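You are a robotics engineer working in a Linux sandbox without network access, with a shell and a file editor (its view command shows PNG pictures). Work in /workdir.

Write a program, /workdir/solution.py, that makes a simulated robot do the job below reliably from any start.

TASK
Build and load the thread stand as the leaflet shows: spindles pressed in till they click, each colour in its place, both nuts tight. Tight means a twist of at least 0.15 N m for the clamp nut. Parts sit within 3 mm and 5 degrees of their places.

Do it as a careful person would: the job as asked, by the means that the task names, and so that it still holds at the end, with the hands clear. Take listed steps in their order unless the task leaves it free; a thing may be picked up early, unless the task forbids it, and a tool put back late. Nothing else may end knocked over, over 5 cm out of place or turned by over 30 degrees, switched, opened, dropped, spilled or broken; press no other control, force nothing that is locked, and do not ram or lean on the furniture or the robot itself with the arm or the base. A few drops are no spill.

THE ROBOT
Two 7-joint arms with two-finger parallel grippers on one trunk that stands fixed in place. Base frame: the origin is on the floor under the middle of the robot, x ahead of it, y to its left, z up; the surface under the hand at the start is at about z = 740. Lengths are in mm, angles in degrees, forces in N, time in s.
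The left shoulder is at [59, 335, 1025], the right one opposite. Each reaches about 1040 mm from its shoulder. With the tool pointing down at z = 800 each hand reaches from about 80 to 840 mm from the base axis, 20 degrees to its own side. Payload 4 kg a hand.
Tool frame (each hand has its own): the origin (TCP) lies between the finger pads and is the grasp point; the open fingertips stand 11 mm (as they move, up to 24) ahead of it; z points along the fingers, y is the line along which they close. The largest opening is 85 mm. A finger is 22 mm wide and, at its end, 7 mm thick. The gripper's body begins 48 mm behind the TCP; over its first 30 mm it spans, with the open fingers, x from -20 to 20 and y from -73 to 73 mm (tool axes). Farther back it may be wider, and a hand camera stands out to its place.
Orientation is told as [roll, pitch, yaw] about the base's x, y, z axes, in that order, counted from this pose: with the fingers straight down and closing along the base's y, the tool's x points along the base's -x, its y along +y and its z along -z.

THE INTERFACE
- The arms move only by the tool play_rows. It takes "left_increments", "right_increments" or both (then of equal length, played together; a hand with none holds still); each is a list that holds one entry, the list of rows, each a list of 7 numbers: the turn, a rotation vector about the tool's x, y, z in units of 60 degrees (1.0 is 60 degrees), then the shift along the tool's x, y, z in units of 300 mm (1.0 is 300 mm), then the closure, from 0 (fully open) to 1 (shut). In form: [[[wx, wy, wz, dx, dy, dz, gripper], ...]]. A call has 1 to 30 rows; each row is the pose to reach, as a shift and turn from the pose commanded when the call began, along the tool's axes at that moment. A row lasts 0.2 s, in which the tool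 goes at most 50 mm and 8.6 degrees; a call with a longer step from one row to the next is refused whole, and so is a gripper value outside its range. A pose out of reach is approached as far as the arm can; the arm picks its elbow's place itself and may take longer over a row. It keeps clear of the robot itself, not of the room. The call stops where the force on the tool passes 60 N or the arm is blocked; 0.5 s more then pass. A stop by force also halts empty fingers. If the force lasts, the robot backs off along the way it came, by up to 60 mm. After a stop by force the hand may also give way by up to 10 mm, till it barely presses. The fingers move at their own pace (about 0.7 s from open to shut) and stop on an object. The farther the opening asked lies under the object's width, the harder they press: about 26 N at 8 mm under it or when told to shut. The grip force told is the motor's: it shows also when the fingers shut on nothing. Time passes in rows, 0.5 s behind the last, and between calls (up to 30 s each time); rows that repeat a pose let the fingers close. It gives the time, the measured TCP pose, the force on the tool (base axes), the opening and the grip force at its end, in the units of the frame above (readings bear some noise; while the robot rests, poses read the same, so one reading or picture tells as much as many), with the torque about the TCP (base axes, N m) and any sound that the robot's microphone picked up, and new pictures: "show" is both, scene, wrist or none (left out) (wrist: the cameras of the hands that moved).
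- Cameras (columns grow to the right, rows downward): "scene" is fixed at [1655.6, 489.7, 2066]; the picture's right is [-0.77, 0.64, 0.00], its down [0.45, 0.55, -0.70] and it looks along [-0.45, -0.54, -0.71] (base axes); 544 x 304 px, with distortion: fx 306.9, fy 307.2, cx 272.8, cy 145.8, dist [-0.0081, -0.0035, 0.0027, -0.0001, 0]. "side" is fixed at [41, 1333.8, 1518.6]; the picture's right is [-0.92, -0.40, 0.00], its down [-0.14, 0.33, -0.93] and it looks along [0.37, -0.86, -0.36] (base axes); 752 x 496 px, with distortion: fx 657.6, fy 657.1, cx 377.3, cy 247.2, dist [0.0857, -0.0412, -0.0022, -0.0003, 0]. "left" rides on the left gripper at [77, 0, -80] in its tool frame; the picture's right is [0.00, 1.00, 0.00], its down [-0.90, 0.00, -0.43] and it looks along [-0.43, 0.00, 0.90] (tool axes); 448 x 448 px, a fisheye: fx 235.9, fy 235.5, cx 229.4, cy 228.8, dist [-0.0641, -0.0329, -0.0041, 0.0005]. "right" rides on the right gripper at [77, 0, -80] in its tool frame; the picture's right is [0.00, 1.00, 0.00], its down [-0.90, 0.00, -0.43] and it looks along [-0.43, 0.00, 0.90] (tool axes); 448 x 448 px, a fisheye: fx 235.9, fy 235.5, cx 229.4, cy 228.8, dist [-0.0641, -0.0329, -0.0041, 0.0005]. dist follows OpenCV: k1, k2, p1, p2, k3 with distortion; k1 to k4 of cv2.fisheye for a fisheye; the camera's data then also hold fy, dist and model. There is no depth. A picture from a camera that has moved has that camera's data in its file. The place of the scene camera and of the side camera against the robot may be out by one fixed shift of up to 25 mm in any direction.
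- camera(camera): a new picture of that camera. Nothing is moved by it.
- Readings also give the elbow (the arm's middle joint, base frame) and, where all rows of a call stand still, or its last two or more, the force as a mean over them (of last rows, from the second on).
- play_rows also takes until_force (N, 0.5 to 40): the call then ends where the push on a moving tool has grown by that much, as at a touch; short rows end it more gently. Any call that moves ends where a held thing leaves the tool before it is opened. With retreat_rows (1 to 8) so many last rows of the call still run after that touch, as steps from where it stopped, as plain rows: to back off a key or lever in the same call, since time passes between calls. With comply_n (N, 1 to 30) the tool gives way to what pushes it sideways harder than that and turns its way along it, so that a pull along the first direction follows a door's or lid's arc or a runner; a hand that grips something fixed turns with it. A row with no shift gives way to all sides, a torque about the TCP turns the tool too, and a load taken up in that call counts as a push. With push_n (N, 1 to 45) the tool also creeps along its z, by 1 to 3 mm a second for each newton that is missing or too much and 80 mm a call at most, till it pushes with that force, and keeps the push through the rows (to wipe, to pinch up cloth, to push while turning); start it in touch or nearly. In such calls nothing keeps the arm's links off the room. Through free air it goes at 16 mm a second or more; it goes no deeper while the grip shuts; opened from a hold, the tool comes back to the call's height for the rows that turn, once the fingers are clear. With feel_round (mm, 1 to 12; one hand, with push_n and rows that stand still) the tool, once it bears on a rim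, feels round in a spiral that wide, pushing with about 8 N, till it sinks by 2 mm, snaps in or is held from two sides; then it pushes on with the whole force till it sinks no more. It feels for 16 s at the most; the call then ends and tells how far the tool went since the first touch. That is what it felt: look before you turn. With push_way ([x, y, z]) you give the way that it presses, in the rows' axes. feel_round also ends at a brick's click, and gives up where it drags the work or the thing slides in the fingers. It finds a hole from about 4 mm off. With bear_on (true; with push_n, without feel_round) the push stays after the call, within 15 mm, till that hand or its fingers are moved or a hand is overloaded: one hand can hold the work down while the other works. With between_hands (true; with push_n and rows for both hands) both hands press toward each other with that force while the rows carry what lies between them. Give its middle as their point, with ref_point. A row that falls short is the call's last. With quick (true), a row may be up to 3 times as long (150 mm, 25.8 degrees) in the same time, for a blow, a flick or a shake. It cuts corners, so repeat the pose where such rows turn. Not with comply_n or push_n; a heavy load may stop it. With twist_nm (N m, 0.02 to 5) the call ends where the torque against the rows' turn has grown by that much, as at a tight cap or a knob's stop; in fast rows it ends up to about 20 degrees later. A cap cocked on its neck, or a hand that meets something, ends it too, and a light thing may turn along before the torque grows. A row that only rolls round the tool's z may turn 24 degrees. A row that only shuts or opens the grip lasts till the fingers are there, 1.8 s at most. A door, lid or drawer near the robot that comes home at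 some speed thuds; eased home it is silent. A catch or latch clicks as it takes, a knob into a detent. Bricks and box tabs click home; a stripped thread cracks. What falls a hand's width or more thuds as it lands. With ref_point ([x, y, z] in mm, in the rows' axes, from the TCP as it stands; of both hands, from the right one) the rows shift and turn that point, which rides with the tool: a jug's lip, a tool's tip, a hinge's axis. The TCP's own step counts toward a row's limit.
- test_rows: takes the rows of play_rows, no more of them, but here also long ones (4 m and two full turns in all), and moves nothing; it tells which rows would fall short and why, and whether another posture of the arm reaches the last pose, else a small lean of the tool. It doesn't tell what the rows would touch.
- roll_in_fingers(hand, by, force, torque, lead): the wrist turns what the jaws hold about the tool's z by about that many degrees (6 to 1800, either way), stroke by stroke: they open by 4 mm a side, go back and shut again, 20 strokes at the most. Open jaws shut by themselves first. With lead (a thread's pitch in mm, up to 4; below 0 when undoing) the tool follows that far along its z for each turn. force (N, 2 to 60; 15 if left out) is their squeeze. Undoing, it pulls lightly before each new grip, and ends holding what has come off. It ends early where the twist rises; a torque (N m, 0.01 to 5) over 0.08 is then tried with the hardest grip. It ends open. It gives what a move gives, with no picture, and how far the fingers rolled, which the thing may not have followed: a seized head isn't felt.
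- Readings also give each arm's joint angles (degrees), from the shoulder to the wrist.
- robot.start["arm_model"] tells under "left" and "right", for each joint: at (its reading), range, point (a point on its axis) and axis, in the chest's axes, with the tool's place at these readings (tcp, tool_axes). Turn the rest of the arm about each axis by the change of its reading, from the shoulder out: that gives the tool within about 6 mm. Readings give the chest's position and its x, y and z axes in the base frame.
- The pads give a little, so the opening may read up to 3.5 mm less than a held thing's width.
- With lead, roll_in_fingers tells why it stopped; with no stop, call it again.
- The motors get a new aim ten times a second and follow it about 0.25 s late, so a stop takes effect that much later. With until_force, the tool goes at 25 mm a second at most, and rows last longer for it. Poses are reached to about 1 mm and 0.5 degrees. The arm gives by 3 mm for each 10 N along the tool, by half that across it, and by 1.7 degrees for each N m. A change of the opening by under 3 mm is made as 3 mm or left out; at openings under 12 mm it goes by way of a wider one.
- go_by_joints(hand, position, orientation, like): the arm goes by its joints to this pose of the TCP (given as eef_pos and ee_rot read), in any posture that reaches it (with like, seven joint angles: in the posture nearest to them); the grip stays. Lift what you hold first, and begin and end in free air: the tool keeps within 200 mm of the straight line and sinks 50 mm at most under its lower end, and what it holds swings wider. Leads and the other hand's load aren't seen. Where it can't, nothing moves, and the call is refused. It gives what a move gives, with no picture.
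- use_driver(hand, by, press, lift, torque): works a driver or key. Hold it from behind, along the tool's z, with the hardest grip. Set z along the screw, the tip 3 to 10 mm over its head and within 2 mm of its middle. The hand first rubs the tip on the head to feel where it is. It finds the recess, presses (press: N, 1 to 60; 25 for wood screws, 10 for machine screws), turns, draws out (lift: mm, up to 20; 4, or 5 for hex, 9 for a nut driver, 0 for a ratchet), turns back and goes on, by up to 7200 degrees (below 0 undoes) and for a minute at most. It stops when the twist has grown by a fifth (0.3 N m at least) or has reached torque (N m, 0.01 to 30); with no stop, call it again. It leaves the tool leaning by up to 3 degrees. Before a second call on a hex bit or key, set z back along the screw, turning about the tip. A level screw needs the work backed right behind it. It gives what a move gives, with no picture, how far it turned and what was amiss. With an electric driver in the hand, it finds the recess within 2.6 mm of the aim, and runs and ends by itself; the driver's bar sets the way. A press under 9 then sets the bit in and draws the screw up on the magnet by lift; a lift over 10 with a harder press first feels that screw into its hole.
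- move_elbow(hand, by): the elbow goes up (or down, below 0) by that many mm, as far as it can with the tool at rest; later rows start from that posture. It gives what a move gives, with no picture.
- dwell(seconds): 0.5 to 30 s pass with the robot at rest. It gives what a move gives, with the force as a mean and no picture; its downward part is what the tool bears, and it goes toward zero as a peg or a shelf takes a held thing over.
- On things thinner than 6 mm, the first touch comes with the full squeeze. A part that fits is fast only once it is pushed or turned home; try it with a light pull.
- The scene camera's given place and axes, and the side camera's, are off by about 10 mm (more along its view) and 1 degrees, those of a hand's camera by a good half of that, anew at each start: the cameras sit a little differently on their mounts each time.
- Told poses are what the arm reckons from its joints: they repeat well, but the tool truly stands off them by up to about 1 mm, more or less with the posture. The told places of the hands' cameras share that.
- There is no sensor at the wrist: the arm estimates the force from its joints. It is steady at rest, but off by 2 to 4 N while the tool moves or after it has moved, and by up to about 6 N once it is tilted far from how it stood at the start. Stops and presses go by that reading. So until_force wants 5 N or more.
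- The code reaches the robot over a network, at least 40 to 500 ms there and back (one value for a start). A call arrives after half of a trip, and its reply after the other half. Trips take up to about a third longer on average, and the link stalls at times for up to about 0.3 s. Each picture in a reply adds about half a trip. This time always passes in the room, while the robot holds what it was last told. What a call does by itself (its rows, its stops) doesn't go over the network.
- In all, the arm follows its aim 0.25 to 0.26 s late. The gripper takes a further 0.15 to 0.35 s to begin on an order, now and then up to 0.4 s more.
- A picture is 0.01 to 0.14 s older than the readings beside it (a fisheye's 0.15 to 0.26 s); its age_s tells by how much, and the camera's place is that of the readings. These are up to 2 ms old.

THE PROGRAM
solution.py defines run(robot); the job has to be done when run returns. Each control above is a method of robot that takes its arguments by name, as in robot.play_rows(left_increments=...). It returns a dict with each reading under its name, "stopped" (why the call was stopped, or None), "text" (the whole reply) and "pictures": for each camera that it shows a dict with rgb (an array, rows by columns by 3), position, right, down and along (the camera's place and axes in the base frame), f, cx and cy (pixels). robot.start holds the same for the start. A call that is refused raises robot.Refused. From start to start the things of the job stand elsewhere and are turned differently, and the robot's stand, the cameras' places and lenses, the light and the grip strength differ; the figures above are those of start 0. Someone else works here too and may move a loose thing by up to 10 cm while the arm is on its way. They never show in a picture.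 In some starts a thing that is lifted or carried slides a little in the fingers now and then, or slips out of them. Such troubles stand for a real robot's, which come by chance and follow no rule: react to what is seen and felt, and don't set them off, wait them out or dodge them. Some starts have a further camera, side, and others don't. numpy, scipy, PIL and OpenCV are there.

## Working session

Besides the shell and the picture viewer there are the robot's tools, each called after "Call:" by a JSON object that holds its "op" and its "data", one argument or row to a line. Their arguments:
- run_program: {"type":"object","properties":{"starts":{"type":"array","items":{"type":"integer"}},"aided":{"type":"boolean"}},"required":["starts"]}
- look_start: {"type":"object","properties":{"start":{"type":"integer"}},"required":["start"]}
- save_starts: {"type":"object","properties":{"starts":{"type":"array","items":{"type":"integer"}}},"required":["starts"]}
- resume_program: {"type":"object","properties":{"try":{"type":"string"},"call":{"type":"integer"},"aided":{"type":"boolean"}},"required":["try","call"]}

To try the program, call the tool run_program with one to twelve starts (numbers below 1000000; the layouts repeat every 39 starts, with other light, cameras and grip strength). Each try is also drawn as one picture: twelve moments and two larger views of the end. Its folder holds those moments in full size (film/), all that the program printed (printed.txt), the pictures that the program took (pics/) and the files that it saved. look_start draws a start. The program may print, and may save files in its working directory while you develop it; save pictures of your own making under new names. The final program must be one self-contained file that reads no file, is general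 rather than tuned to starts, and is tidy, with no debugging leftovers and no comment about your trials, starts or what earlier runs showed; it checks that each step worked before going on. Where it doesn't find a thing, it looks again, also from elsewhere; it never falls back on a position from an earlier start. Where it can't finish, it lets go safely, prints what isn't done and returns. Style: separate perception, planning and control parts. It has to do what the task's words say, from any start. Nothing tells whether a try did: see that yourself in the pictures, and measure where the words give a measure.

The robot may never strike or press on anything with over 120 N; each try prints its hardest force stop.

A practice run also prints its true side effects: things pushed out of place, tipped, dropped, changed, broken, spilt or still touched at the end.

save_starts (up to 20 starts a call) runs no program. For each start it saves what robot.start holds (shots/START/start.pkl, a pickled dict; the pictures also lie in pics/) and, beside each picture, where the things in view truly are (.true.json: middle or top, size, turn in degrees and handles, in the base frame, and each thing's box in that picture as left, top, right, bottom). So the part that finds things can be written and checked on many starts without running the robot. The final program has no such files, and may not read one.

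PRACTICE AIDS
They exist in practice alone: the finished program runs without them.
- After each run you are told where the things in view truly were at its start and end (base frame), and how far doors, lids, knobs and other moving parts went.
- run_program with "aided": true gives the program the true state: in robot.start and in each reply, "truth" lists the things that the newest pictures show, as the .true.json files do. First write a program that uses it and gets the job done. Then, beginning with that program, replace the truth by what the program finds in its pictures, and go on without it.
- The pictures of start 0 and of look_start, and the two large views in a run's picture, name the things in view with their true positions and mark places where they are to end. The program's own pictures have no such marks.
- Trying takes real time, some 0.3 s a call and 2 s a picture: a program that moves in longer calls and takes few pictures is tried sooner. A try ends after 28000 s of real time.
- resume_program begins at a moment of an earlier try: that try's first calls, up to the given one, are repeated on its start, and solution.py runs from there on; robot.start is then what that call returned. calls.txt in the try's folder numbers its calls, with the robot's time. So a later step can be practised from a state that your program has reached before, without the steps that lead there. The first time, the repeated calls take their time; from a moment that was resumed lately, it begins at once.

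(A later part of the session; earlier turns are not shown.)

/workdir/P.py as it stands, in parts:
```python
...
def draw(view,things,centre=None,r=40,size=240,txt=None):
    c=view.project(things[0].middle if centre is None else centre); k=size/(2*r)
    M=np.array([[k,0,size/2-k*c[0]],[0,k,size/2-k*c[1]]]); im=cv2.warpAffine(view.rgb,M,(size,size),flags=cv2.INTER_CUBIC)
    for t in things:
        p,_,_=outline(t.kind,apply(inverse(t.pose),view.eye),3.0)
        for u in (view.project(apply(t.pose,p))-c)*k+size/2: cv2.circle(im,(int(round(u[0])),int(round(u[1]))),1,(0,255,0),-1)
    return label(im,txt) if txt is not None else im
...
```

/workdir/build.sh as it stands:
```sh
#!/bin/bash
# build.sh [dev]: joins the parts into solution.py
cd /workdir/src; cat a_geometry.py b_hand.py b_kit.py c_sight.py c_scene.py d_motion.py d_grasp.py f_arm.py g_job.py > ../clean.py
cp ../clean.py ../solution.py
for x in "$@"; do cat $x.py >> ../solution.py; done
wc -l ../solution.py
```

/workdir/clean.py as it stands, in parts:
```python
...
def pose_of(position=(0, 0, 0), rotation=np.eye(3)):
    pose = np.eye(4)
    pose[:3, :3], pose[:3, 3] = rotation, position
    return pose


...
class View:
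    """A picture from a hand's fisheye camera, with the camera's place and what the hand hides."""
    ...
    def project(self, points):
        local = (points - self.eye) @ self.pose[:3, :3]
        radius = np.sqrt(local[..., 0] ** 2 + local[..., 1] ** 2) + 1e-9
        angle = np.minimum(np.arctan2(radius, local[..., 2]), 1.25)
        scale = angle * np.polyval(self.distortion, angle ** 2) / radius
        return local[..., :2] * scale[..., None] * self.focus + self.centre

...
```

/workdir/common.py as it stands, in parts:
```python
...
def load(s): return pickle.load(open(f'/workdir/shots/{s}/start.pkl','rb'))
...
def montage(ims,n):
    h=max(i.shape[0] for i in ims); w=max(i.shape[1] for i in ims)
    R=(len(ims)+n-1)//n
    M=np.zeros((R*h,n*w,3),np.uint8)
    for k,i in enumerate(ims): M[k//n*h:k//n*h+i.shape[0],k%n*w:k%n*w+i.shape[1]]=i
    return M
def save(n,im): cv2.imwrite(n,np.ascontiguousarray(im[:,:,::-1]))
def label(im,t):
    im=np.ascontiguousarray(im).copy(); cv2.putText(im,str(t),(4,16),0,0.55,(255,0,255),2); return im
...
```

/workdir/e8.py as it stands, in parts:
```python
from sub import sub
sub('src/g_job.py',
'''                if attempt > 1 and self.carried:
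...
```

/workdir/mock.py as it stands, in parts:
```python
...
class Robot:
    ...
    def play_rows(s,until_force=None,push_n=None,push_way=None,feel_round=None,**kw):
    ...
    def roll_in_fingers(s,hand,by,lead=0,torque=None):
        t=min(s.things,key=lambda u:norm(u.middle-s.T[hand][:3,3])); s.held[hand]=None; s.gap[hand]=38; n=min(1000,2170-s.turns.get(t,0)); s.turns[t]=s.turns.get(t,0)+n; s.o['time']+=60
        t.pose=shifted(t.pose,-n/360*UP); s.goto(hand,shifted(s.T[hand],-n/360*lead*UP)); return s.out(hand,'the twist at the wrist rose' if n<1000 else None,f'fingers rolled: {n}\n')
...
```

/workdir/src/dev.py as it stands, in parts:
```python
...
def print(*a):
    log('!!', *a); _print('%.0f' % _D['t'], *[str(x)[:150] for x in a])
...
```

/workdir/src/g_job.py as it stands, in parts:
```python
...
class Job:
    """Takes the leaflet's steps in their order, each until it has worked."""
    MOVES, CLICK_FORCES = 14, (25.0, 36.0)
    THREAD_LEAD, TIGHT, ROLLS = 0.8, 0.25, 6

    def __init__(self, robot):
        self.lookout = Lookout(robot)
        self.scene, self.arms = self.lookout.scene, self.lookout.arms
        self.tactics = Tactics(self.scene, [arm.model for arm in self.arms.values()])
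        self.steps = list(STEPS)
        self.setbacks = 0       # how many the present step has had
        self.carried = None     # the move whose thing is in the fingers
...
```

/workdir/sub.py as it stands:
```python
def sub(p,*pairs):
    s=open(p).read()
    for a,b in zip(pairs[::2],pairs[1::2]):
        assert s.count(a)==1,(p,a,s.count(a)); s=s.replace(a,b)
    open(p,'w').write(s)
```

View /workdir/v/a.png

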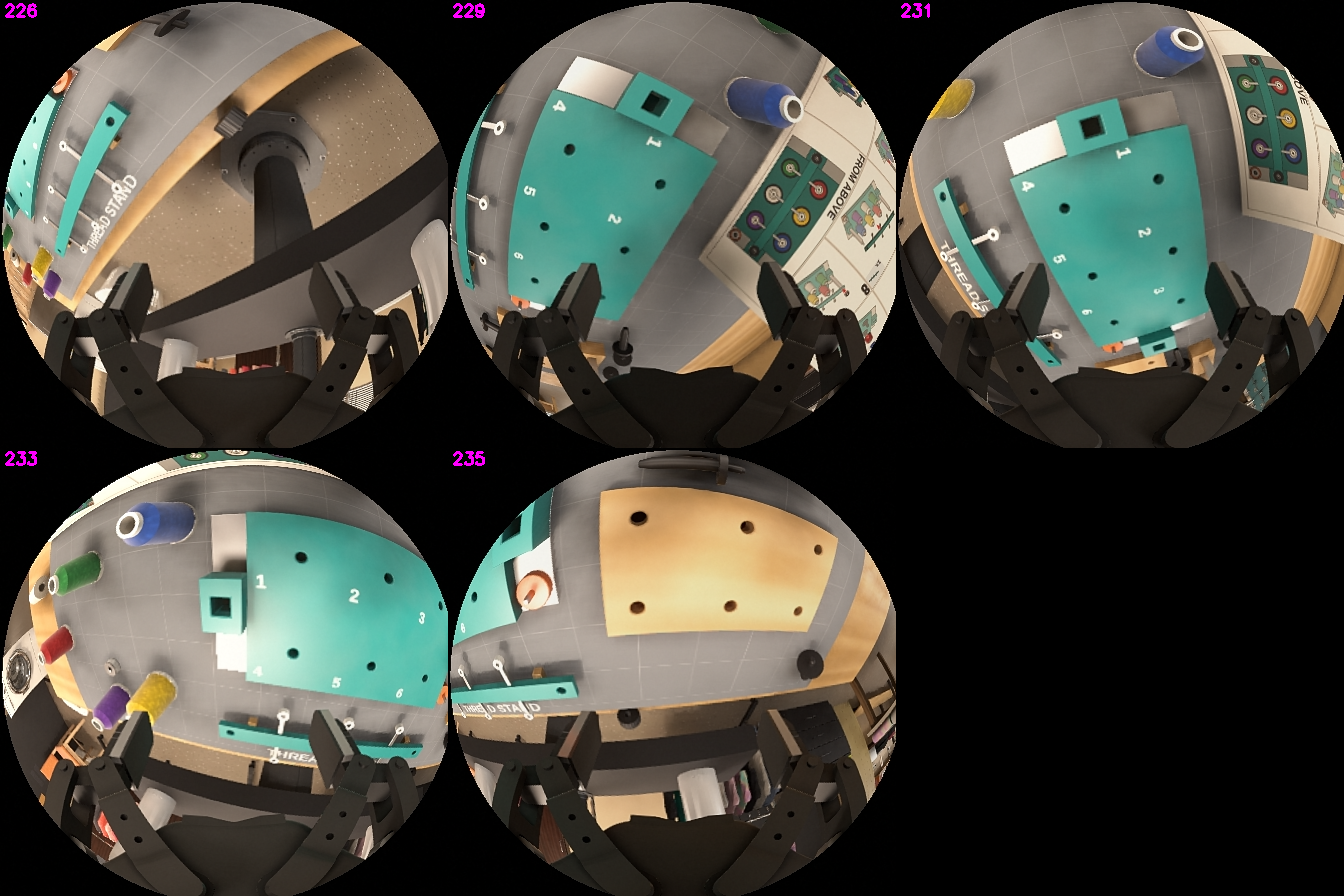

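```bash
cd /workdir && python3 - <<'EOF'
from P import *
import json
d='runs/023_start228/pics/'; ims=[]
for n,p in ((229,(485,-239,770)),(231,(485,-239,770)),(235,(400,-290,700)),(235,(319,-148,12)),(238,(319,-148,12)),(240,(319,-148,12)),(242,(319,-148,12)),(244,(319,-148,12))):
    f=glob.glob(d+'%d_*.json'%n)[0]; j=json.load(open(f)); j['rgb']=cv2.imread(f[:-4]+'png')[...,::-1]
    v=View(j,'left',pose_of(),85,np.zeros(6),None); p=np.array(p,float); print(n,p,v.project(p[None]).round())
    ims.append(draw(v,[],p,r=45,size=300,txt=str(n)))
save('v/a.png',montage(ims,4))
EOF
awk '$2>425 && $2<460' runs/023_start228/calls.txt | tr '\n' ';'
```

```text
229 [ 485. -239.  770.] [[ 44. 328.]]
231 [ 485. -239.  770.] [[199. 386.]]
235 [ 400. -290.  700.] [[251. 219.]]
235 [ 319. -148.   12.] [[167. 108.]]
238 [ 319. -148.   12.] [[228.  45.]]
240 [ 319. -148.   12.] [[232.  67.]]
242 [ 319. -148.   12.] [[216. 146.]]
244 [ 319. -148.   12.] [[146. 162.]]
193 432.6 s play_rows;194 433.0 s camera;195 436.3 s play_rows;196 436.6 s camera;197 440.5 s play_rows;198 440.9 s camera;199 450.3 s play_rows;200 450.6 s camera;201 458.0 s play_rows;202 458.3 s camera;
```

View /workdir/v/a.png

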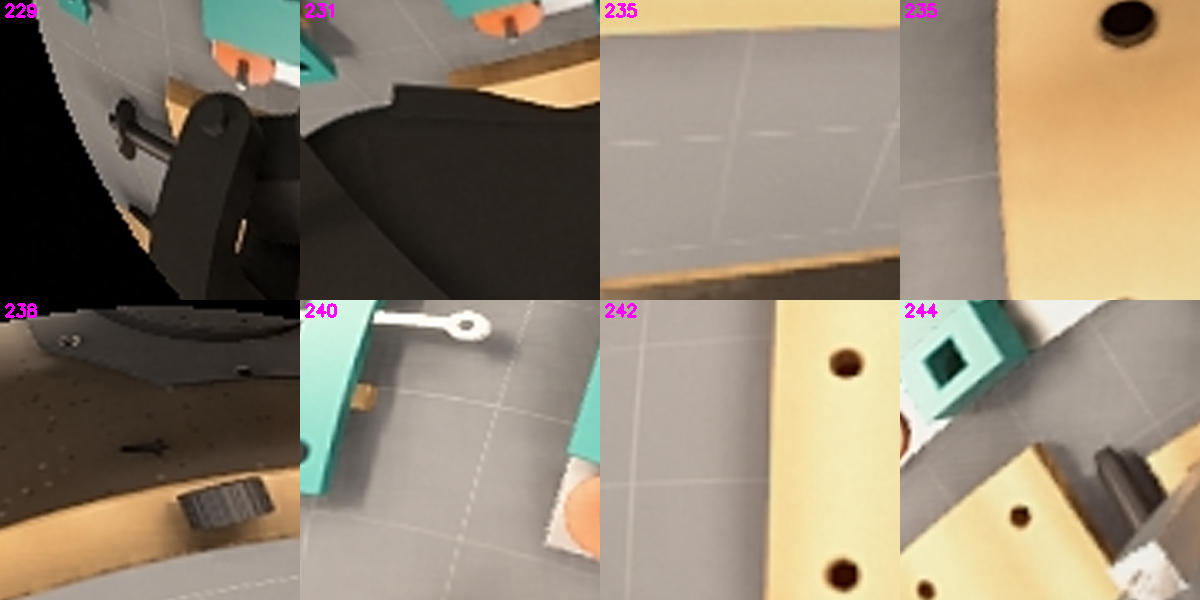

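```bash
cd /workdir && cat > t61.py <<'EOF'
from P import *
import json,os
# t61.py runs... : the last hand picture of each run and the last from the other post
ims=[]
for d in sys.argv[1:]:
    F=sorted(glob.glob(d+'/pics/*.png')); calls=[l.split() for l in open(d+'/calls.txt')]
    cams=[i for i,c in enumerate(calls) if c[3]=='camera']; F=[f for f in F if not os.path.basename(f).startswith('000')]
    rolls=[i for i,c in enumerate(calls) if c[3].startswith('roll')]
    after=sorted({min(k for k,i in enumerate(cams) if i>r) for r in rolls}) if rolls else []
    for k in after[-2:]:
        im=np.ascontiguousarray(cv2.imread(F[k])[...,::-1][110:350,110:350]); ims.append(label(cv2.resize(im,(215,215)),d.split('start')[1]+' %d rolls'%len(rolls)))
save('v/a.png',montage(ims,6))
EOF
python3 t61.py runs/023_*
```

```text
(no output)
```

View /workdir/v/a.png

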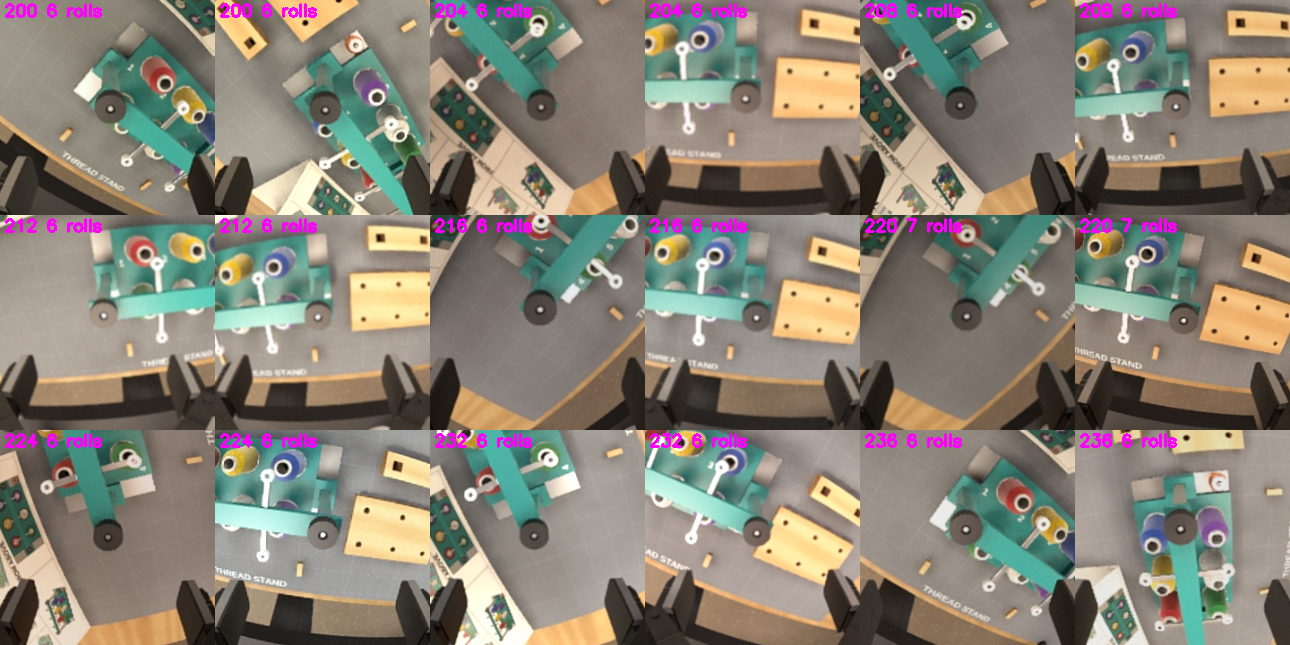

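```bash
cd /workdir && ls -d runs/0{03,04,05,06,07,08,09,10,11,12,18,19}_*; grep -l -i "twist" runs/0{03,04,05,06,07,08,09,10,11,12,18,19}_*/{printed.txt,solution.py} 2>/dev/null; for f in runs/0{03,04,05,06,07,08,09,10,11,12}_*/printed.txt; do grep -H -i -E "twist|roll" $f | cut -c1-260 | tail -8; done | tail -30; tail -14 runs/023_start236/calls.txt | tr '\n' ';'
```

```text
runs/003_start0
runs/004_start0
runs/005_start0
runs/006_start0
runs/007_start0
runs/008_start0
runs/009_start0
runs/010_start0
runs/011_start0
runs/012_start0
runs/018_start16
runs/019_start94
runs/007_start0/solution.py
runs/008_start0/solution.py
runs/009_start0/solution.py
runs/010_start0/solution.py
runs/011_start0/solution.py
runs/012_start0/solution.py
runs/018_start16/solution.py
runs/019_start94/solution.py
387 981.4 s play_rows;388 984.0 s play_rows;389 984.0 s camera;390 987.3 s play_rows;391 1046.3 s roll_in_fingers;392 1047.1 s play_rows;393 1106.9 s roll_in_fingers;394 1107.7 s play_rows;395 1182.8 s roll_in_fingers;396 1183.5 s play_rows;397 1185.0 s play_rows;398 1186.5 s play_rows;399 1186.6 s camera;400 1193.2 s play_rows;
```

```bash
cd /workdir && cat > solution.py <<'EOF'
import numpy as np
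def run(robot):
    s=robot.start; h=min(('left','right'),key=lambda h:s[h+'_eef_pos'][2]); k=h+'_increments'
    def turn(deg,g=1.0):
        o=robot.play_rows(**{k:[[[0,0,deg/60,0,0,0,g]]*4]}); return o
    o=turn(0); o=turn(0); t0=o[h+'_torque'][2]; y0=o[h+'_ee_rot'][2]
    print(h,o[h+'_eef_pos'],o[h+'_finger_gap'],o[h+'_torque'],o[h+'_joint angles'])
    out=[]
    for d in [0.5]*5+[-0.5]*12+[-1]*6+[-3]*5:
        o=turn(d); out.append('%.1f:%.2f'%(o[h+'_ee_rot'][2]-y0,o[h+'_torque'][2]-t0))
    print(' '.join(out))
EOF
```

```text
(no output)
```

Call:
{"op": "resume_program", "data": {
  "try": "023_start236",
  "call": 395,
  "aided": true
}}

```text
start 236: the program ran to its end; ended at 1225 s after 30 calls; force stops 0; side effects: ts nut1 is still touched; picture: runs/024_start236/film.png
truly, at the start (base frame, mm): red mini cone middle [695.0, 303.0, 786.0], turned -4.0 degrees; yellow mini cone middle [538.0, 299.0, 786.0], turned -157.0 degrees; blue mini cone middle [675.0, 214.0, 786.0], turned 116.0 degrees; green mini cone middle [567.0, 218.0, 786.0], turned -154.0 degrees; white mini cone middle [670.0, 421.0, 759.0], turned -20.0 degrees; purple mini cone middle [477.0, 231.0, 786.0], turned -177.0 degrees; square post middle [670.0, -295.0, 836.0], turned -90.0 degrees; square post middle [670.0, -375.0, 836.0], turned -90.0 degrees; thread guide bar middle [452.0, -65.0, 766.0], turned -90.0 degrees; spare bobbin middle [683.0, 139.0, 758.0], turned -123.0 degrees; cone spindle middle [447.0, -406.0, 764.0], turned -176.0 degrees; cone spindle middle [671.0, -246.0, 764.0], turned -19.0 degrees; cone spindle middle [566.0, -492.0, 764.0], turned -96.0 degrees; cone spindle middle [503.0, -461.0, 764.0], turned 127.0 degrees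; cone spindle middle [480.0, -269.0, 764.0], turned -100.0 degrees; cone spindle middle [762.0, -385.0, 764.0], turned -174.0 degrees
truly, at the end (base frame, mm): red mini cone middle [646.0, 7.0, 808.0], turned 87.0 degrees; yellow mini cone middle [646.0, -65.0, 808.0], turned 44.0 degrees; blue mini cone middle [646.0, -137.0, 808.0], turned -63.0 degrees; green mini cone middle [566.0, 7.0, 808.0], turned 146.0 degrees; white mini cone middle [566.0, -65.0, 808.0], turned -8.0 degrees; purple mini cone middle [566.0, -137.0, 808.0], turned -17.0 degrees; square post middle [605.0, 63.0, 840.0], turned 90.0 degrees; square post middle [605.0, -192.0, 840.0], turned -91.0 degrees; thread guide bar middle [605.0, -65.0, 910.0], turned -90.0 degrees; spare bobbin middle [548.0, -193.0, 770.0], turned 97.0 degrees; cone spindle middle [645.0, -65.0, 789.0], turned 74.0 degrees; cone spindle middle [565.0, -65.0, 789.0], turned 65.0 degrees; cone spindle middle [645.0, -137.0, 789.0], turned 9.0 degrees; cone spindle middle [565.0, 7.0, 789.0], turned 19.0 degrees; cone spindle middle [645.0, 7.0, 789.0], turned -10.0 degrees; cone spindle middle [565.0, -137.0, 789.0], turned -11.0 degrees
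right [604.4, -191.5, 942.3] 24.8 [0.24, -0.14, -0.24] [26.1, 39.8, 22.6, 70.2, -14.5, 72.9, -100.9]
-0.2:0.17 -0.4:0.24 -1.1:0.26 -1.3:0.31 -2.0:0.23 -2.1:0.05 -1.8:-0.12 -1.5:-0.17 -0.8:-0.16 -0.5:-0.19 0.3:-0.17 0.6:-0.23 1.4:-0.31 1.6:-0.30 2.5:-0.32 2.8:-0.33 3.1:-0.34 4.4:-0.16 5.2:-0.10 6.2:-0.12 7.2:-0.12 8.2:-0.09 9.2:-0.05 12.5:0.11 15.2:-0.03 18.4:0.09 21.4:-0.12 24.5:0.22
```

```bash
cd /workdir && cat > solution.py <<'EOF'
import numpy as np,re
def run(robot):
    s=robot.start; h=min(('left','right'),key=lambda h:s[h+'_eef_pos'][2])
    for t in (0.15,0.2,0.25,0.3,0.35,0.4,0.5,0.6,0.8,1.0,1.3):
        o=robot.roll_in_fingers(hand=h,by=60,lead=0.8,torque=t)
        print(t,o['time'],o[h+'_eef_pos'],o[h+'_ee_rot'],[l[:90] for l in o['text'].split('\n') if l and not l.startswith(('left_','right_','time','chest'))])
EOF
```

```text
(no output)
```

Call:
{"op": "resume_program", "data": {
  "try": "023_start236",
  "call": 395,
  "aided": true
}}

```text
start 236: the program ran to its end; ended at 1322 s after 11 calls; force stops 0; side effects: none; picture: runs/025_start236/film.png
truly, at the start (base frame, mm): red mini cone middle [695.0, 303.0, 786.0], turned -4.0 degrees; yellow mini cone middle [538.0, 299.0, 786.0], turned -157.0 degrees; blue mini cone middle [675.0, 214.0, 786.0], turned 116.0 degrees; green mini cone middle [567.0, 218.0, 786.0], turned -154.0 degrees; white mini cone middle [670.0, 421.0, 759.0], turned -20.0 degrees; purple mini cone middle [477.0, 231.0, 786.0], turned -177.0 degrees; square post middle [670.0, -295.0, 836.0], turned -90.0 degrees; square post middle [670.0, -375.0, 836.0], turned -90.0 degrees; thread guide bar middle [452.0, -65.0, 766.0], turned -90.0 degrees; spare bobbin middle [683.0, 139.0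, 758.0], turned -123.0 degrees; cone spindle middle [447.0, -406.0, 764.0], turned -176.0 degrees; cone spindle middle [671.0, -246.0, 764.0], turned -19.0 degrees; cone spindle middle [566.0, -492.0, 764.0], turned -96.0 degrees; cone spindle middle [503.0, -461.0, 764.0], turned 127.0 degrees; cone spindle middle [480.0, -269.0, 764.0], turned -100.0 degrees; cone spindle middle [762.0, -385.0, 764.0], turned -174.0 degrees
truly, at the end (base frame, mm): red mini cone middle [646.0, 7.0, 808.0], turned 87.0 degrees; yellow mini cone middle [646.0, -65.0, 808.0], turned 44.0 degrees; blue mini cone middle [646.0, -137.0, 808.0], turned -63.0 degrees; green mini cone middle [566.0, 7.0, 808.0], turned 146.0 degrees; white mini cone middle [566.0, -65.0, 808.0], turned -8.0 degrees; purple mini cone middle [566.0, -137.0, 808.0], turned -17.0 degrees; square post middle [606.0, 63.0, 841.0], turned 90.0 degrees; square post middle [606.0, -193.0, 841.0], turned -91.0 degrees; thread guide bar middle [607.0, -66.0, 910.0], turned -90.0 degrees; spare bobbin middle [548.0, -193.0, 770.0], turned 97.0 degrees; clamp nut middle [606.0, 63.0, 920.0], turned -37.0 degrees; clamp nut middle [606.0, -192.0, 920.0], turned 124.0 degrees; thread stand base middle [605.0, -65.0, 769.0], turned -90.0 degrees; grey job board middle [655.0, -65.0, 759.0], turned -90.0 degrees; thread stand leaflet middle [832.0, 150.0, 885.0], turned -90.0 degrees
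0.15 1194.1 [604.6, -191.6, 942.5] [0.0, 0.4, 82.3] ['fingers rolled: 0.0', 'strokes: 2', 'stopped: the twist at the wrist rose to the torque asked for']
0.2 1206.4 [604.8, -191.4, 942.6] [-0.1, 0.4, 80.6] ['fingers rolled: 1.0', 'strokes: 2', 'stopped: the twist at the wrist rose to the torque asked for']
0.25 1219.1 [604.9, -191.2, 942.7] [-0.1, 0.4, 78.6] ['fingers rolled: 1.0', 'strokes: 2', 'stopped: the twist at the wrist rose to the torque asked for']
0.3 1231.2 [605.1, -191.0, 942.7] [-0.2, 0.4, 74.8] ['fingers rolled: 1.0', 'strokes: 2', 'stopped: the twist at the wrist rose to the torque asked for']
0.35 1242.7 [605.5, -191.2, 943.0] [-0.2, 0.3, 69.5] ['fingers rolled: 1.0', 'strokes: 2', 'stopped: the twist at the wrist rose to the torque asked for']
0.4 1254.9 [605.9, -191.3, 943.3] [-0.2, 0.3, 62.5] ['fingers rolled: 1.0', 'strokes: 2', 'stopped: the twist at the wrist rose to the torque asked for']
0.5 1267.0 [606.1, -191.3, 943.6] [-0.2, 0.2, 52.6] ['fingers rolled: 1.0', 'strokes: 2', 'stopped: the twist at the wrist rose to the torque asked for']
0.6 1278.9 [606.2, -191.3, 943.7] [-0.3, 0.2, 48.1] ['fingers rolled: 1.0', 'strokes: 2', 'stopped: the twist at the wrist rose to the torque asked for']
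0.8 1293.4 [605.4, -192.3, 944.3] [-0.5, 0.0, 50.5] ['fingers rolled: 60.0', 'strokes: 2']
1.0 1307.9 [605.6, -193.4, 944.5] [-0.4, 0.5, 52.6] ['fingers rolled: 60.0', 'strokes: 2']
1.3 1322.5 [606.5, -192.6, 944.1] [-0.3, 0.1, 54.2] ['fingers rolled: 60.0', 'strokes: 2']
```

```bash
cd /workdir && python3 - <<'EOF'
from sub import sub
sub('src/g_job.py','THREAD_LEAD, TIGHT, ROLLS = 0.8, 0.25, 6','THREAD_LEAD, TIGHT, ROLLS = 0.8, 0.3, 6')
EOF
./build.sh dev; df -h /workdir | tail -1
```

```text
2302 ../solution.py
/dev/vda        252G  9.7G   72G  12% /
```

Call:
{"op": "run_program", "data": {
  "starts": [300,301,303,304,305,307,308,309,311,313],
  "aided": true
}}

```text
start 300: the program ran to its end; ended at 1382 s after 417 calls; force stops 0; side effects: none; picture: runs/026_start300/film.png
truly, at the start (base frame, mm): red mini cone middle [457.0, 388.0, 786.0], turned 91.0 degrees; yellow mini cone middle [647.0, 333.0, 786.0], turned -20.0 degrees; blue mini cone middle [593.0, 462.0, 759.0], turned 9.0 degrees; green mini cone middle [442.0, 314.0, 786.0], turned 163.0 degrees; white mini cone middle [496.0, 200.0, 786.0], turned 171.0 degrees; purple mini cone middle [595.0, 194.0, 786.0], turned -25.0 degrees; square post middle [670.0, -245.0, 836.0], turned -90.0 degrees; square post middle [670.0, -325.0, 836.0], turned -90.0 degrees; thread guide bar middle [452.0, -15.0, 766.0], turned -90.0 degrees; spare bobbin middle [591.0, 318.0, 758.0], turned -22.0 degrees; cone spindle middle [674.0, -389.0, 764.0], turned 65.0 degrees; cone spindle middle [408.0, -358.0, 764.0], turned 68.0 degrees; cone spindle middle [721.0, -239.0, 764.0], turned -137.0 degrees; cone spindle middle [580.0, -403.0, 764.0], turned -61.0 degrees; cone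 spindle middle [736.0, -339.0, 764.0], turned 130.0 degrees; cone spindle middle [439.0, -409.0, 764.0], turned -127.0 degrees
truly, at the end (base frame, mm): red mini cone middle [644.0, 57.0, 808.0], turned -109.0 degrees; yellow mini cone middle [645.0, -16.0, 808.0], turned -21.0 degrees; blue mini cone middle [646.0, -87.0, 808.0], turned -153.0 degrees; green mini cone middle [565.0, 57.0, 808.0], turned 33.0 degrees; white mini cone middle [565.0, -16.0, 808.0], turned 171.0 degrees; purple mini cone middle [565.0, -87.0, 808.0], turned -26.0 degrees; square post middle [605.0, 113.0, 840.0], turned -1.0 degrees; square post middle [605.0, -143.0, 840.0], turned -92.0 degrees; thread guide bar middle [605.0, -15.0, 910.0], turned -90.0 degrees; spare bobbin middle [547.0, -143.0, 770.0], turned -128.0 degrees; cone spindle middle [565.0, 57.0, 789.0], turned -89.0 degrees; cone spindle middle [645.0, -15.0, 789.0], turned 80.0 degrees; cone spindle middle [565.0, -87.0, 789.0], turned 33.0 degrees; cone spindle middle [645.0, 57.0, 789.0], turned 99.0 degrees; cone spindle middle [565.0, -15.0, 789.0], turned 42.0 degrees; cone spindle middle [645.0, -87.0, 789.0], turned 41.0 degrees
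364 Setback with spindle 4: stopped in row 22 (right hand): the held thing left the tool

start 301: the program ran to its end; ended at 1358 s after 440 calls; force stops 0; side effects: none; picture: runs/026_start301/film.png
truly, at the start (base frame, mm): red mini cone middle [456.0, 315.0, 786.0], turned -57.0 degrees; yellow mini cone middle [462.0, 244.0, 786.0], turned -88.0 degrees; blue mini cone middle [365.0, 312.0, 786.0], turned 136.0 degrees; green mini cone middle [362.0, 172.0, 786.0], turned 41.0 degrees; white mini cone middle [606.0, 335.0, 786.0], turned -74.0 degrees; purple mini cone middle [393.0, 393.0, 786.0], turned -4.0 degrees; square post middle [620.0, -245.0, 836.0], turned -90.0 degrees; square post middle [620.0, -325.0, 836.0], turned -90.0 degrees; thread guide bar middle [402.0, -15.0, 766.0], turned -90.0 degrees; spare bobbin middle [448.0, 385.0, 758.0], turned -44.0 degrees; cone spindle middle [340.0, -319.0, 758.0], turned 74.0 degrees; cone spindle middle [609.0, -361.0, 764.0], turned 94.0 degrees; cone spindle middle [703.0, -276.0, 764.0], turned 138.0 degrees; cone spindle middle [677.0, -198.0, 764.0], turned -30.0 degrees; cone spindle middle [516.0, -425.0, 764.0], turned -94.0 degrees; cone spindle middle [606.0, -419.0, 764.0], turned -96.0 degrees
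truly, at the end (base frame, mm): red mini cone middle [594.0, 57.0, 808.0], turned -168.0 degrees; yellow mini cone middle [594.0, -15.0, 808.0], turned 143.0 degrees; blue mini cone middle [594.0, -87.0, 808.0], turned -14.0 degrees; green mini cone middle [514.0, 58.0, 808.0], turned -49.0 degrees; white mini cone middle [514.0, -14.0, 808.0], turned 86.0 degrees; purple mini cone middle [515.0, -87.0, 808.0], turned 166.0 degrees; square post middle [555.0, 113.0, 840.0], turned -90.0 degrees; square post middle [555.0, -143.0, 840.0], turned -92.0 degrees; thread guide bar middle [556.0, -13.0, 910.0], turned -90.0 degrees; spare bobbin middle [496.0, -143.0, 770.0], turned -102.0 degrees; cone spindle middle [595.0, 57.0, 789.0], turned 72.0 degrees; cone spindle middle [515.0, -87.0, 789.0], turned 22.0 degrees; cone spindle middle [595.0, -87.0, 789.0], turned 41.0 degrees; cone spindle middle [515.0, -15.0, 789.0], turned -171.0 degrees; cone spindle middle [595.0, -15.0, 789.0], turned 110.0 degrees; cone spindle middle [515.0, 57.0, 789.0], turned 81.0 degrees
904 Setback with the left nut: the fingers did not get hold of it

start 303: the program ran to its end; ended at 1547 s after 498 calls; force stops 0; side effects: none; picture: runs/026_start303/film.png
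truly, at the start (base frame, mm): red mini cone middle [683.0, 342.0, 786.0], turned -138.0 degrees; yellow mini cone middle [402.0, 351.0, 786.0], turned 46.0 degrees; blue mini cone middle [647.0, 214.0, 786.0], turned 174.0 degrees; green mini cone middle [409.0, 277.0, 786.0], turned 9.0 degrees; white mini cone middle [589.0, 435.0, 786.0], turned -179.0 degrees; purple mini cone middle [583.0, 262.0, 786.0], turned -102.0 degrees; square post middle [670.0, -195.0, 836.0], turned -90.0 degrees; square post middle [670.0, -275.0, 836.0], turned -90.0 degrees; thread guide bar middle [452.0, 35.0, 766.0], turned -90.0 degrees; spare bobbin middle [465.0, 438.0, 758.0], turned -41.0 degrees; cone spindle middle [723.0, -193.0, 764.0], turned -67.0 degrees; cone spindle middle [489.0, -339.0, 764.0], turned 131.0 degrees; cone spindle middle [397.0, -151.0, 758.0], turned 71.0 degrees; cone spindle middle [548.0, -380.0, 764.0], turned -18.0 degrees; cone spindle middle [613.0, -276.0, 772.0], turned -126.0 degrees; cone spindle middle [417.0, -267.0, 764.0], turned 136.0 degrees
truly, at the end (base frame, mm): red mini cone middle [645.0, 107.0, 808.0], turned -139.0 degrees; yellow mini cone middle [645.0, 35.0, 808.0], turned 86.0 degrees; blue mini cone middle [646.0, -36.0, 808.0], turned -173.0 degrees; green mini cone middle [565.0, 106.0, 808.0], turned 77.0 degrees; white mini cone middle [565.0, 35.0, 808.0], turned 2.0 degrees; purple mini cone middle [566.0, -37.0, 808.0], turned 136.0 degrees; square post middle [605.0, 163.0, 840.0], turned -91.0 degrees; square post middle [605.0, -93.0, 840.0], turned -91.0 degrees; thread guide bar middle [607.0, 34.0, 910.0], turned -90.0 degrees; spare bobbin middle [547.0, -93.0, 770.0], turned -112.0 degrees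; cone spindle middle [565.0, -37.0, 789.0], turned -8.0 degrees; cone spindle middle [565.0, 35.0, 789.0], turned 30.0 degrees; cone spindle middle [645.0, 35.0, 789.0], turned -162.0 degrees; cone spindle middle [645.0, 107.0, 789.0], turned 98.0 degrees; cone spindle middle [645.0, -37.0, 789.0], turned 79.0 degrees; cone spindle middle [565.0, 107.0, 789.0], turned 68.0 degrees
430 Setback with spindle 2: it does not go home
888 Setback with the white cone: it is not where it was seen

start 304: the program ran to its end; ended at 1526 s after 478 calls; force stops 0; side effects: none; picture: runs/026_start304/film.png
truly, at the start (base frame, mm): red mini cone middle [684.0, 121.0, 786.0], turned 170.0 degrees; yellow mini cone middle [480.0, 204.0, 786.0], turned -23.0 degrees; blue mini cone middle [484.0, 428.0, 759.0], turned 160.0 degrees; green mini cone middle [447.0, 271.0, 786.0], turned -179.0 degrees; white mini cone middle [588.0, 317.0, 786.0], turned -30.0 degrees; purple mini cone middle [557.0, 204.0, 786.0], turned -22.0 degrees; square post middle [670.0, -295.0, 836.0], turned -90.0 degrees; square post middle [670.0, -375.0, 836.0], turned -90.0 degrees; thread guide bar middle [452.0, -65.0, 766.0], turned -90.0 degrees; spare bobbin middle [649.0, 192.0, 758.0], turned -25.0 degrees; cone spindle middle [727.0, -274.0, 764.0], turned 35.0 degrees; cone spindle middle [732.0, -152.0, 764.0], turned 5.0 degrees; cone spindle middle [460.0, -309.0, 764.0], turned 53.0 degrees; cone spindle middle [480.0, -467.0, 764.0], turned -96.0 degrees; cone spindle middle [768.0, -344.0, 764.0], turned 125.0 degrees; cone spindle middle [708.0, -434.0, 764.0], turned -171.0 degrees
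truly, at the end (base frame, mm): red mini cone middle [645.0, 6.0, 808.0], turned -40.0 degrees; yellow mini cone middle [645.0, -65.0, 808.0], turned 87.0 degrees; blue mini cone middle [646.0, -136.0, 808.0], turned -179.0 degrees; green mini cone middle [566.0, 8.0, 808.0], turned -39.0 degrees; white mini cone middle [565.0, -64.0, 808.0], turned 70.0 degrees; purple mini cone middle [564.0, -136.0, 808.0], turned -163.0 degrees; square post middle [605.0, 63.0, 840.0], turned 179.0 degrees; square post middle [605.0, -193.0, 841.0], turned -91.0 degrees; thread guide bar middle [605.0, -64.0, 910.0], turned -90.0 degrees; spare bobbin middle [547.0, -193.0, 770.0], turned -61.0 degrees; cone spindle middle [565.0, -137.0, 789.0], turned 20.0 degrees; cone spindle middle [645.0, -65.0, 789.0], turned 69.0 degrees; cone spindle middle [645.0, 7.0, 789.0], turned 40.0 degrees; cone spindle middle [565.0, 7.0, 789.0], turned 21.0 degrees; cone spindle middle [645.0, -137.0, 789.0], turned 21.0 degrees; cone spindle middle [565.0, -65.0, 789.0], turned 94.0 degrees

start 305: the program ran to its end; ended at 1412 s after 460 calls; force stops 0; side effects: none; picture: runs/026_start305/film.png
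truly, at the start (base frame, mm): red mini cone middle [581.0, 469.0, 759.0], turned 5.0 degrees; yellow mini cone middle [707.0, 202.0, 786.0], turned -157.0 degrees; blue mini cone middle [522.0, 336.0, 786.0], turned -7.0 degrees; green mini cone middle [618.0, 261.0, 786.0], turned -96.0 degrees; white mini cone middle [449.0, 329.0, 786.0], turned -136.0 degrees; purple mini cone middle [652.0, 337.0, 786.0], turned 0.0 degrees; square post middle [720.0, -245.0, 836.0], turned -90.0 degrees; square post middle [720.0, -325.0, 836.0], turned -90.0 degrees; thread guide bar middle [502.0, -15.0, 766.0], turned -90.0 degrees; spare bobbin middle [511.0, 219.0, 758.0], turned 86.0 degrees; cone spindle middle [684.0, -191.0, 764.0], turned 152.0 degrees; cone spindle middle [774.0, -386.0, 764.0], turned 177.0 degrees; cone spindle middle [677.0, -395.0, 764.0], turned -83.0 degrees; cone spindle middle [619.0, -403.0, 764.0], turned 28.0 degrees; cone spindle middle [489.0, -400.0, 764.0], turned -101.0 degrees; cone spindle middle [512.0, -289.0, 764.0], turned -33.0 degrees
truly, at the end (base frame, mm): red mini cone middle [695.0, 58.0, 808.0], turned -69.0 degrees; yellow mini cone middle [696.0, -15.0, 808.0], turned 173.0 degrees; blue mini cone middle [695.0, -86.0, 808.0], turned 103.0 degrees; green mini cone middle [615.0, 58.0, 808.0], turned -133.0 degrees; white mini cone middle [615.0, -15.0, 808.0], turned -77.0 degrees; purple mini cone middle [614.0, -86.0, 808.0], turned 119.0 degrees; square post middle [655.0, 113.0, 840.0], turned -90.0 degrees; square post middle [655.0, -142.0, 840.0], turned -91.0 degrees; thread guide bar middle [655.0, -16.0, 910.0], turned 91.0 degrees; spare bobbin middle [597.0, -142.0, 770.0], turned -115.0 degrees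; cone spindle middle [615.0, -87.0, 789.0], turned 37.0 degrees; cone spindle middle [615.0, -15.0, 789.0], turned 36.0 degrees; cone spindle middle [695.0, -15.0, 789.0], turned 69.0 degrees; cone spindle middle [615.0, 57.0, 789.0], turned 68.0 degrees; cone spindle middle [695.0, -87.0, 789.0], turned 37.0 degrees; cone spindle middle [695.0, 57.0, 789.0], turned 91.0 degrees
733 Setback with the green cone: stopped in row 6 (left hand): the held thing left the tool

start 307: the program ran to its end; ended at 1481 s after 530 calls; force stops 0; side effects: none; picture: runs/026_start307/film.png
truly, at the start (base frame, mm): red mini cone middle [372.0, 167.0, 786.0], turned -166.0 degrees; yellow mini cone middle [639.0, 360.0, 786.0], turned -147.0 degrees; blue mini cone middle [624.0, 132.0, 786.0], turned 144.0 degrees; green mini cone middle [362.0, 279.0, 786.0], turned -27.0 degrees; white mini cone middle [625.0, 285.0, 786.0], turned -73.0 degrees; purple mini cone middle [479.0, 139.0, 786.0], turned -69.0 degrees; square post middle [620.0, -295.0, 836.0], turned -90.0 degrees; square post middle [620.0, -375.0, 836.0], turned -90.0 degrees; thread guide bar middle [402.0, -65.0, 766.0], turned -90.0 degrees; spare bobbin middle [497.0, 345.0, 758.0], turned 91.0 degrees; cone spindle middle [704.0, -208.0, 764.0], turned -170.0 degrees; cone spindle middle [659.0, -325.0, 764.0], turned 179.0 degrees; cone spindle middle [354.0, -285.0, 764.0], turned -173.0 degrees; cone spindle middle [508.0, -470.0, 764.0], turned -108.0 degrees; cone spindle middle [696.0, -393.0, 764.0], turned 43.0 degrees; cone spindle middle [449.0, -324.0, 772.0], turned 46.0 degrees
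truly, at the end (base frame, mm): red mini cone middle [596.0, 7.0, 808.0], turned 114.0 degrees; yellow mini cone middle [596.0, -65.0, 808.0], turned 43.0 degrees; blue mini cone middle [596.0, -137.0, 808.0], turned -7.0 degrees; green mini cone middle [515.0, 8.0, 808.0], turned -47.0 degrees; white mini cone middle [516.0, -65.0, 808.0], turned -53.0 degrees; purple mini cone middle [515.0, -136.0, 808.0], turned -19.0 degrees; square post middle [555.0, -193.0, 840.0], turned -2.0 degrees; square post middle [555.0, 63.0, 840.0], turned 89.0 degrees; thread guide bar middle [556.0, -64.0, 910.0], turned -90.0 degrees; spare bobbin middle [497.0, -193.0, 770.0], turned -179.0 degrees; cone spindle middle [515.0, 7.0, 789.0], turned -119.0 degrees; cone spindle middle [515.0, -137.0, 789.0], turned -161.0 degrees; cone spindle middle [595.0, -65.0, 789.0], turned 77.0 degrees; cone spindle middle [595.0, -137.0, 789.0], turned -128.0 degrees; cone spindle middle [515.0, -65.0, 789.0], turned -128.0 degrees; cone spindle middle [595.0, 7.0, 789.0], turned 81.0 degrees

start 308: the program ran to its end; ended at 1488 s after 548 calls; force stops 0; side effects: none; picture: runs/026_start308/film.png
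truly, at the start (base frame, mm): red mini cone middle [511.0, 310.0, 786.0], turned 146.0 degrees; yellow mini cone middle [640.0, 147.0, 786.0], turned 125.0 degrees; blue mini cone middle [568.0, 232.0, 786.0], turned -124.0 degrees; green mini cone middle [470.0, 85.0, 786.0], turned -90.0 degrees; white mini cone middle [395.0, 271.0, 786.0], turned 151.0 degrees; purple mini cone middle [377.0, 185.0, 786.0], turned -157.0 degrees; square post middle [620.0, -345.0, 836.0], turned -90.0 degrees; square post middle [620.0, -425.0, 836.0], turned -90.0 degrees; thread guide bar middle [402.0, -115.0, 766.0], turned -90.0 degrees; spare bobbin middle [547.0, 121.0, 758.0], turned -141.0 degrees; cone spindle middle [460.0, -528.0, 764.0], turned -77.0 degrees; cone spindle middle [689.0, -153.0, 764.0], turned 25.0 degrees; cone spindle middle [352.0, -317.0, 764.0], turned 25.0 degrees; cone spindle middle [405.0, -493.0, 764.0], turned 28.0 degrees; cone spindle middle [573.0, -458.0, 764.0], turned -33.0 degrees; cone spindle middle [702.0, -462.0, 764.0], turned -177.0 degrees
truly, at the end (base frame, mm): red mini cone middle [595.0, -44.0, 808.0], turned -5.0 degrees; yellow mini cone middle [595.0, -116.0, 808.0], turned -45.0 degrees; blue mini cone middle [595.0, -188.0, 808.0], turned -14.0 degrees; green mini cone middle [515.0, -43.0, 808.0], turned 150.0 degrees; white mini cone middle [516.0, -115.0, 808.0], turned 42.0 degrees; purple mini cone middle [515.0, -187.0, 808.0], turned -76.0 degrees; square post middle [555.0, 13.0, 840.0], turned -91.0 degrees; square post middle [555.0, -243.0, 840.0], turned -92.0 degrees; thread guide bar middle [556.0, -115.0, 910.0], turned 90.0 degrees; spare bobbin middle [497.0, -243.0, 770.0], turned 167.0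 degrees; cone spindle middle [515.0, -43.0, 789.0], turned -169.0 degrees; cone spindle middle [595.0, -187.0, 789.0], turned -176.0 degrees; cone spindle middle [595.0, -43.0, 789.0], turned 161.0 degrees; cone spindle middle [595.0, -115.0, 789.0], turned -169.0 degrees; cone spindle middle [515.0, -187.0, 789.0], turned -178.0 degrees; cone spindle middle [515.0, -115.0, 789.0], turned -168.0 degrees

start 309: the program ran to its end; ended at 2243 s after 1179 calls; force stops 0; side effects: none; picture: runs/026_start309/film.png
truly, at the start (base frame, mm): red mini cone middle [552.0, 214.0, 786.0], turned 5.0 degrees; yellow mini cone middle [633.0, 312.0, 786.0], turned -118.0 degrees; blue mini cone middle [413.0, 211.0, 786.0], turned 171.0 degrees; green mini cone middle [547.0, 82.0, 786.0], turned 0.0 degrees; white mini cone middle [558.0, 309.0, 786.0], turned -107.0 degrees; purple mini cone middle [472.0, 309.0, 786.0], turned 27.0 degrees; square post middle [670.0, -345.0, 836.0], turned -90.0 degrees; square post middle [670.0, -425.0, 836.0], turned -90.0 degrees; thread guide bar middle [452.0, -115.0, 766.0], turned -90.0 degrees; spare bobbin middle [456.0, 158.0, 758.0], turned 99.0 degrees; cone spindle middle [426.0, -428.0, 764.0], turned -65.0 degrees; cone spindle middle [719.0, -348.0, 764.0], turned 141.0 degrees; cone spindle middle [719.0, -444.0, 764.0], turned 129.0 degrees; cone spindle middle [631.0, -396.0, 777.0], turned -15.0 degrees; cone spindle middle [745.0, -184.0, 764.0], turned 37.0 degrees; cone spindle middle [729.0, -272.0, 764.0], turned -133.0 degrees
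truly, at the end (base frame, mm): red mini cone middle [644.0, -43.0, 808.0], turned 75.0 degrees; yellow mini cone middle [646.0, -115.0, 808.0], turned 33.0 degrees; blue mini cone middle [645.0, -188.0, 808.0], turned 120.0 degrees; green mini cone middle [564.0, -43.0, 808.0], turned 160.0 degrees; white mini cone middle [566.0, -116.0, 808.0], turned -117.0 degrees; purple mini cone middle [472.0, 309.0, 786.0], turned 27.0 degrees; square post middle [670.0, -345.0, 836.0], turned -90.0 degrees; square post middle [670.0, -425.0, 836.0], turned -90.0 degrees; thread guide bar middle [452.0, -115.0, 766.0], turned -90.0 degrees; spare bobbin middle [547.0, -242.0, 770.0], turned 179.0 degrees; cone spindle middle [645.0, -187.0, 789.0], turned -155.0 degrees; cone spindle middle [565.0, -187.0, 789.0], turned -162.0 degrees; cone spindle middle [565.0, -43.0, 789.0], turned -161.0 degrees; cone spindle middle [645.0, -115.0, 789.0], turned -22.0 degrees; cone spindle middle [565.0, -115.0, 789.0], turned -152.0 degrees; cone spindle middle [645.0, -43.0, 789.0], turned 160.0 degrees
983 Setback with the white cone: the fingers did not get hold of it
1336 Setback with the white cone: it lies otherwise than it seemed
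1357 Setback with the white cone: the fingers did not get hold of it
1788 Setback with the white cone: the fingers did not get hold of it
1894 Setback with the purple cone: it is not where it was seen
2232 Stopped: the purple cone is not to be found. Not done: the purple cone, the left post, the right post, the guide bar, the left nut, the right nut.

start 311: the program ran to its end; ended at 1309 s after 399 calls; force stops 0; side effects: none; picture: runs/026_start311/film.png
truly, at the start (base frame, mm): red mini cone middle [536.0, 470.0, 786.0], turned -153.0 degrees; yellow mini cone middle [570.0, 285.0, 786.0], turned -90.0 degrees; blue mini cone middle [537.0, 355.0, 786.0], turned 58.0 degrees; green mini cone middle [632.0, 343.0, 786.0], turned -176.0 degrees; white mini cone middle [636.0, 267.0, 786.0], turned -10.0 degrees; purple mini cone middle [393.0, 397.0, 786.0], turned 179.0 degrees; square post middle [620.0, -145.0, 836.0], turned -90.0 degrees; square post middle [620.0, -225.0, 836.0], turned -90.0 degrees; thread guide bar middle [402.0, 85.0, 766.0], turned -90.0 degrees; spare bobbin middle [426.0, 488.0, 758.0], turned 174.0 degrees; cone spindle middle [374.0, -103.0, 764.0], turned 128.0 degrees; cone spindle middle [386.0, -304.0, 764.0], turned -2.0 degrees; cone spindle middle [432.0, -229.0, 764.0], turned -5.0 degrees; cone spindle middle [454.0, -342.0, 759.0], turned 172.0 degrees; cone spindle middle [673.0, -300.0, 764.0], turned 28.0 degrees; cone spindle middle [583.0, -278.0, 764.0], turned 142.0 degrees
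truly, at the end (base frame, mm): red mini cone middle [596.0, 157.0, 808.0], turned -162.0 degrees; yellow mini cone middle [596.0, 86.0, 808.0], turned 140.0 degrees; blue mini cone middle [596.0, 13.0, 808.0], turned -12.0 degrees; green mini cone middle [516.0, 157.0, 808.0], turned 104.0 degrees; white mini cone middle [515.0, 85.0, 808.0], turned 21.0 degrees; purple mini cone middle [515.0, 14.0, 808.0], turned 89.0 degrees; square post middle [555.0, 213.0, 840.0], turned 180.0 degrees; square post middle [555.0, -43.0, 840.0], turned -91.0 degrees; thread guide bar middle [555.0, 84.0, 910.0], turned -90.0 degrees; spare bobbin middle [498.0, -43.0, 770.0], turned -126.0 degrees; cone spindle middle [595.0, 13.0, 789.0], turned 70.0 degrees; cone spindle middle [595.0, 85.0, 789.0], turned 69.0 degrees; cone spindle middle [515.0, 85.0, 789.0], turned 31.0 degrees; cone spindle middle [595.0, 157.0, 789.0], turned 80.0 degrees; cone spindle middle [515.0, 157.0, 789.0], turned -180.0 degrees; cone spindle middle [515.0, 13.0, 789.0], turned 74.0 degrees

start 313: the program ran to its end; ended at 1297 s after 417 calls; force stops 0; side effects: none; picture: runs/026_start313/film.png
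truly, at the start (base frame, mm): red mini cone middle [455.0, 433.0, 759.0], turned 167.0 degrees; yellow mini cone middle [386.0, 177.0, 786.0], turned -123.0 degrees; blue mini cone middle [539.0, 200.0, 786.0], turned 138.0 degrees; green mini cone middle [360.0, 295.0, 786.0], turned -130.0 degrees; white mini cone middle [622.0, 332.0, 786.0], turned 81.0 degrees; purple mini cone middle [490.0, 289.0, 786.0], turned 60.0 degrees; square post middle [620.0, -295.0, 836.0], turned -90.0 degrees; square post middle [620.0, -375.0, 836.0], turned -90.0 degrees; thread guide bar middle [402.0, -65.0, 766.0], turned -90.0 degrees; spare bobbin middle [622.0, 157.0, 758.0], turned 103.0 degrees; cone spindle middle [715.0, -182.0, 764.0], turned 125.0 degrees; cone spindle middle [364.0, -357.0, 764.0], turned 132.0 degrees; cone spindle middle [439.0, -408.0, 764.0], turned 29.0 degrees; cone spindle middle [679.0, -456.0, 764.0], turned -7.0 degrees; cone spindle middle [496.0, -458.0, 764.0], turned -39.0 degrees; cone spindle middle [605.0, -448.0, 764.0], turned 103.0 degrees
truly, at the end (base frame, mm): red mini cone middle [596.0, 7.0, 808.0], turned -66.0 degrees; yellow mini cone middle [596.0, -65.0, 808.0], turned 66.0 degrees; blue mini cone middle [595.0, -137.0, 808.0], turned -12.0 degrees; green mini cone middle [516.0, 8.0, 808.0], turned -160.0 degrees; white mini cone middle [515.0, -64.0, 808.0], turned 80.0 degrees; purple mini cone middle [515.0, -137.0, 808.0], turned 39.0 degrees; square post middle [555.0, 63.0, 840.0], turned 89.0 degrees; square post middle [555.0, -192.0, 841.0], turned -90.0 degrees; thread guide bar middle [556.0, -64.0, 910.0], turned -90.0 degrees; spare bobbin middle [497.0, -192.0, 770.0], turned 92.0 degrees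; cone spindle middle [515.0, 7.0, 789.0], turned -159.0 degrees; cone spindle middle [595.0, -137.0, 789.0], turned 69.0 degrees; cone spindle middle [515.0, -137.0, 789.0], turned -163.0 degrees; cone spindle middle [595.0, -65.0, 789.0], turned 82.0 degrees; cone spindle middle [595.0, 7.0, 789.0], turned 50.0 degrees; cone spindle middle [515.0, -65.0, 789.0], turned -145.0 degrees
```

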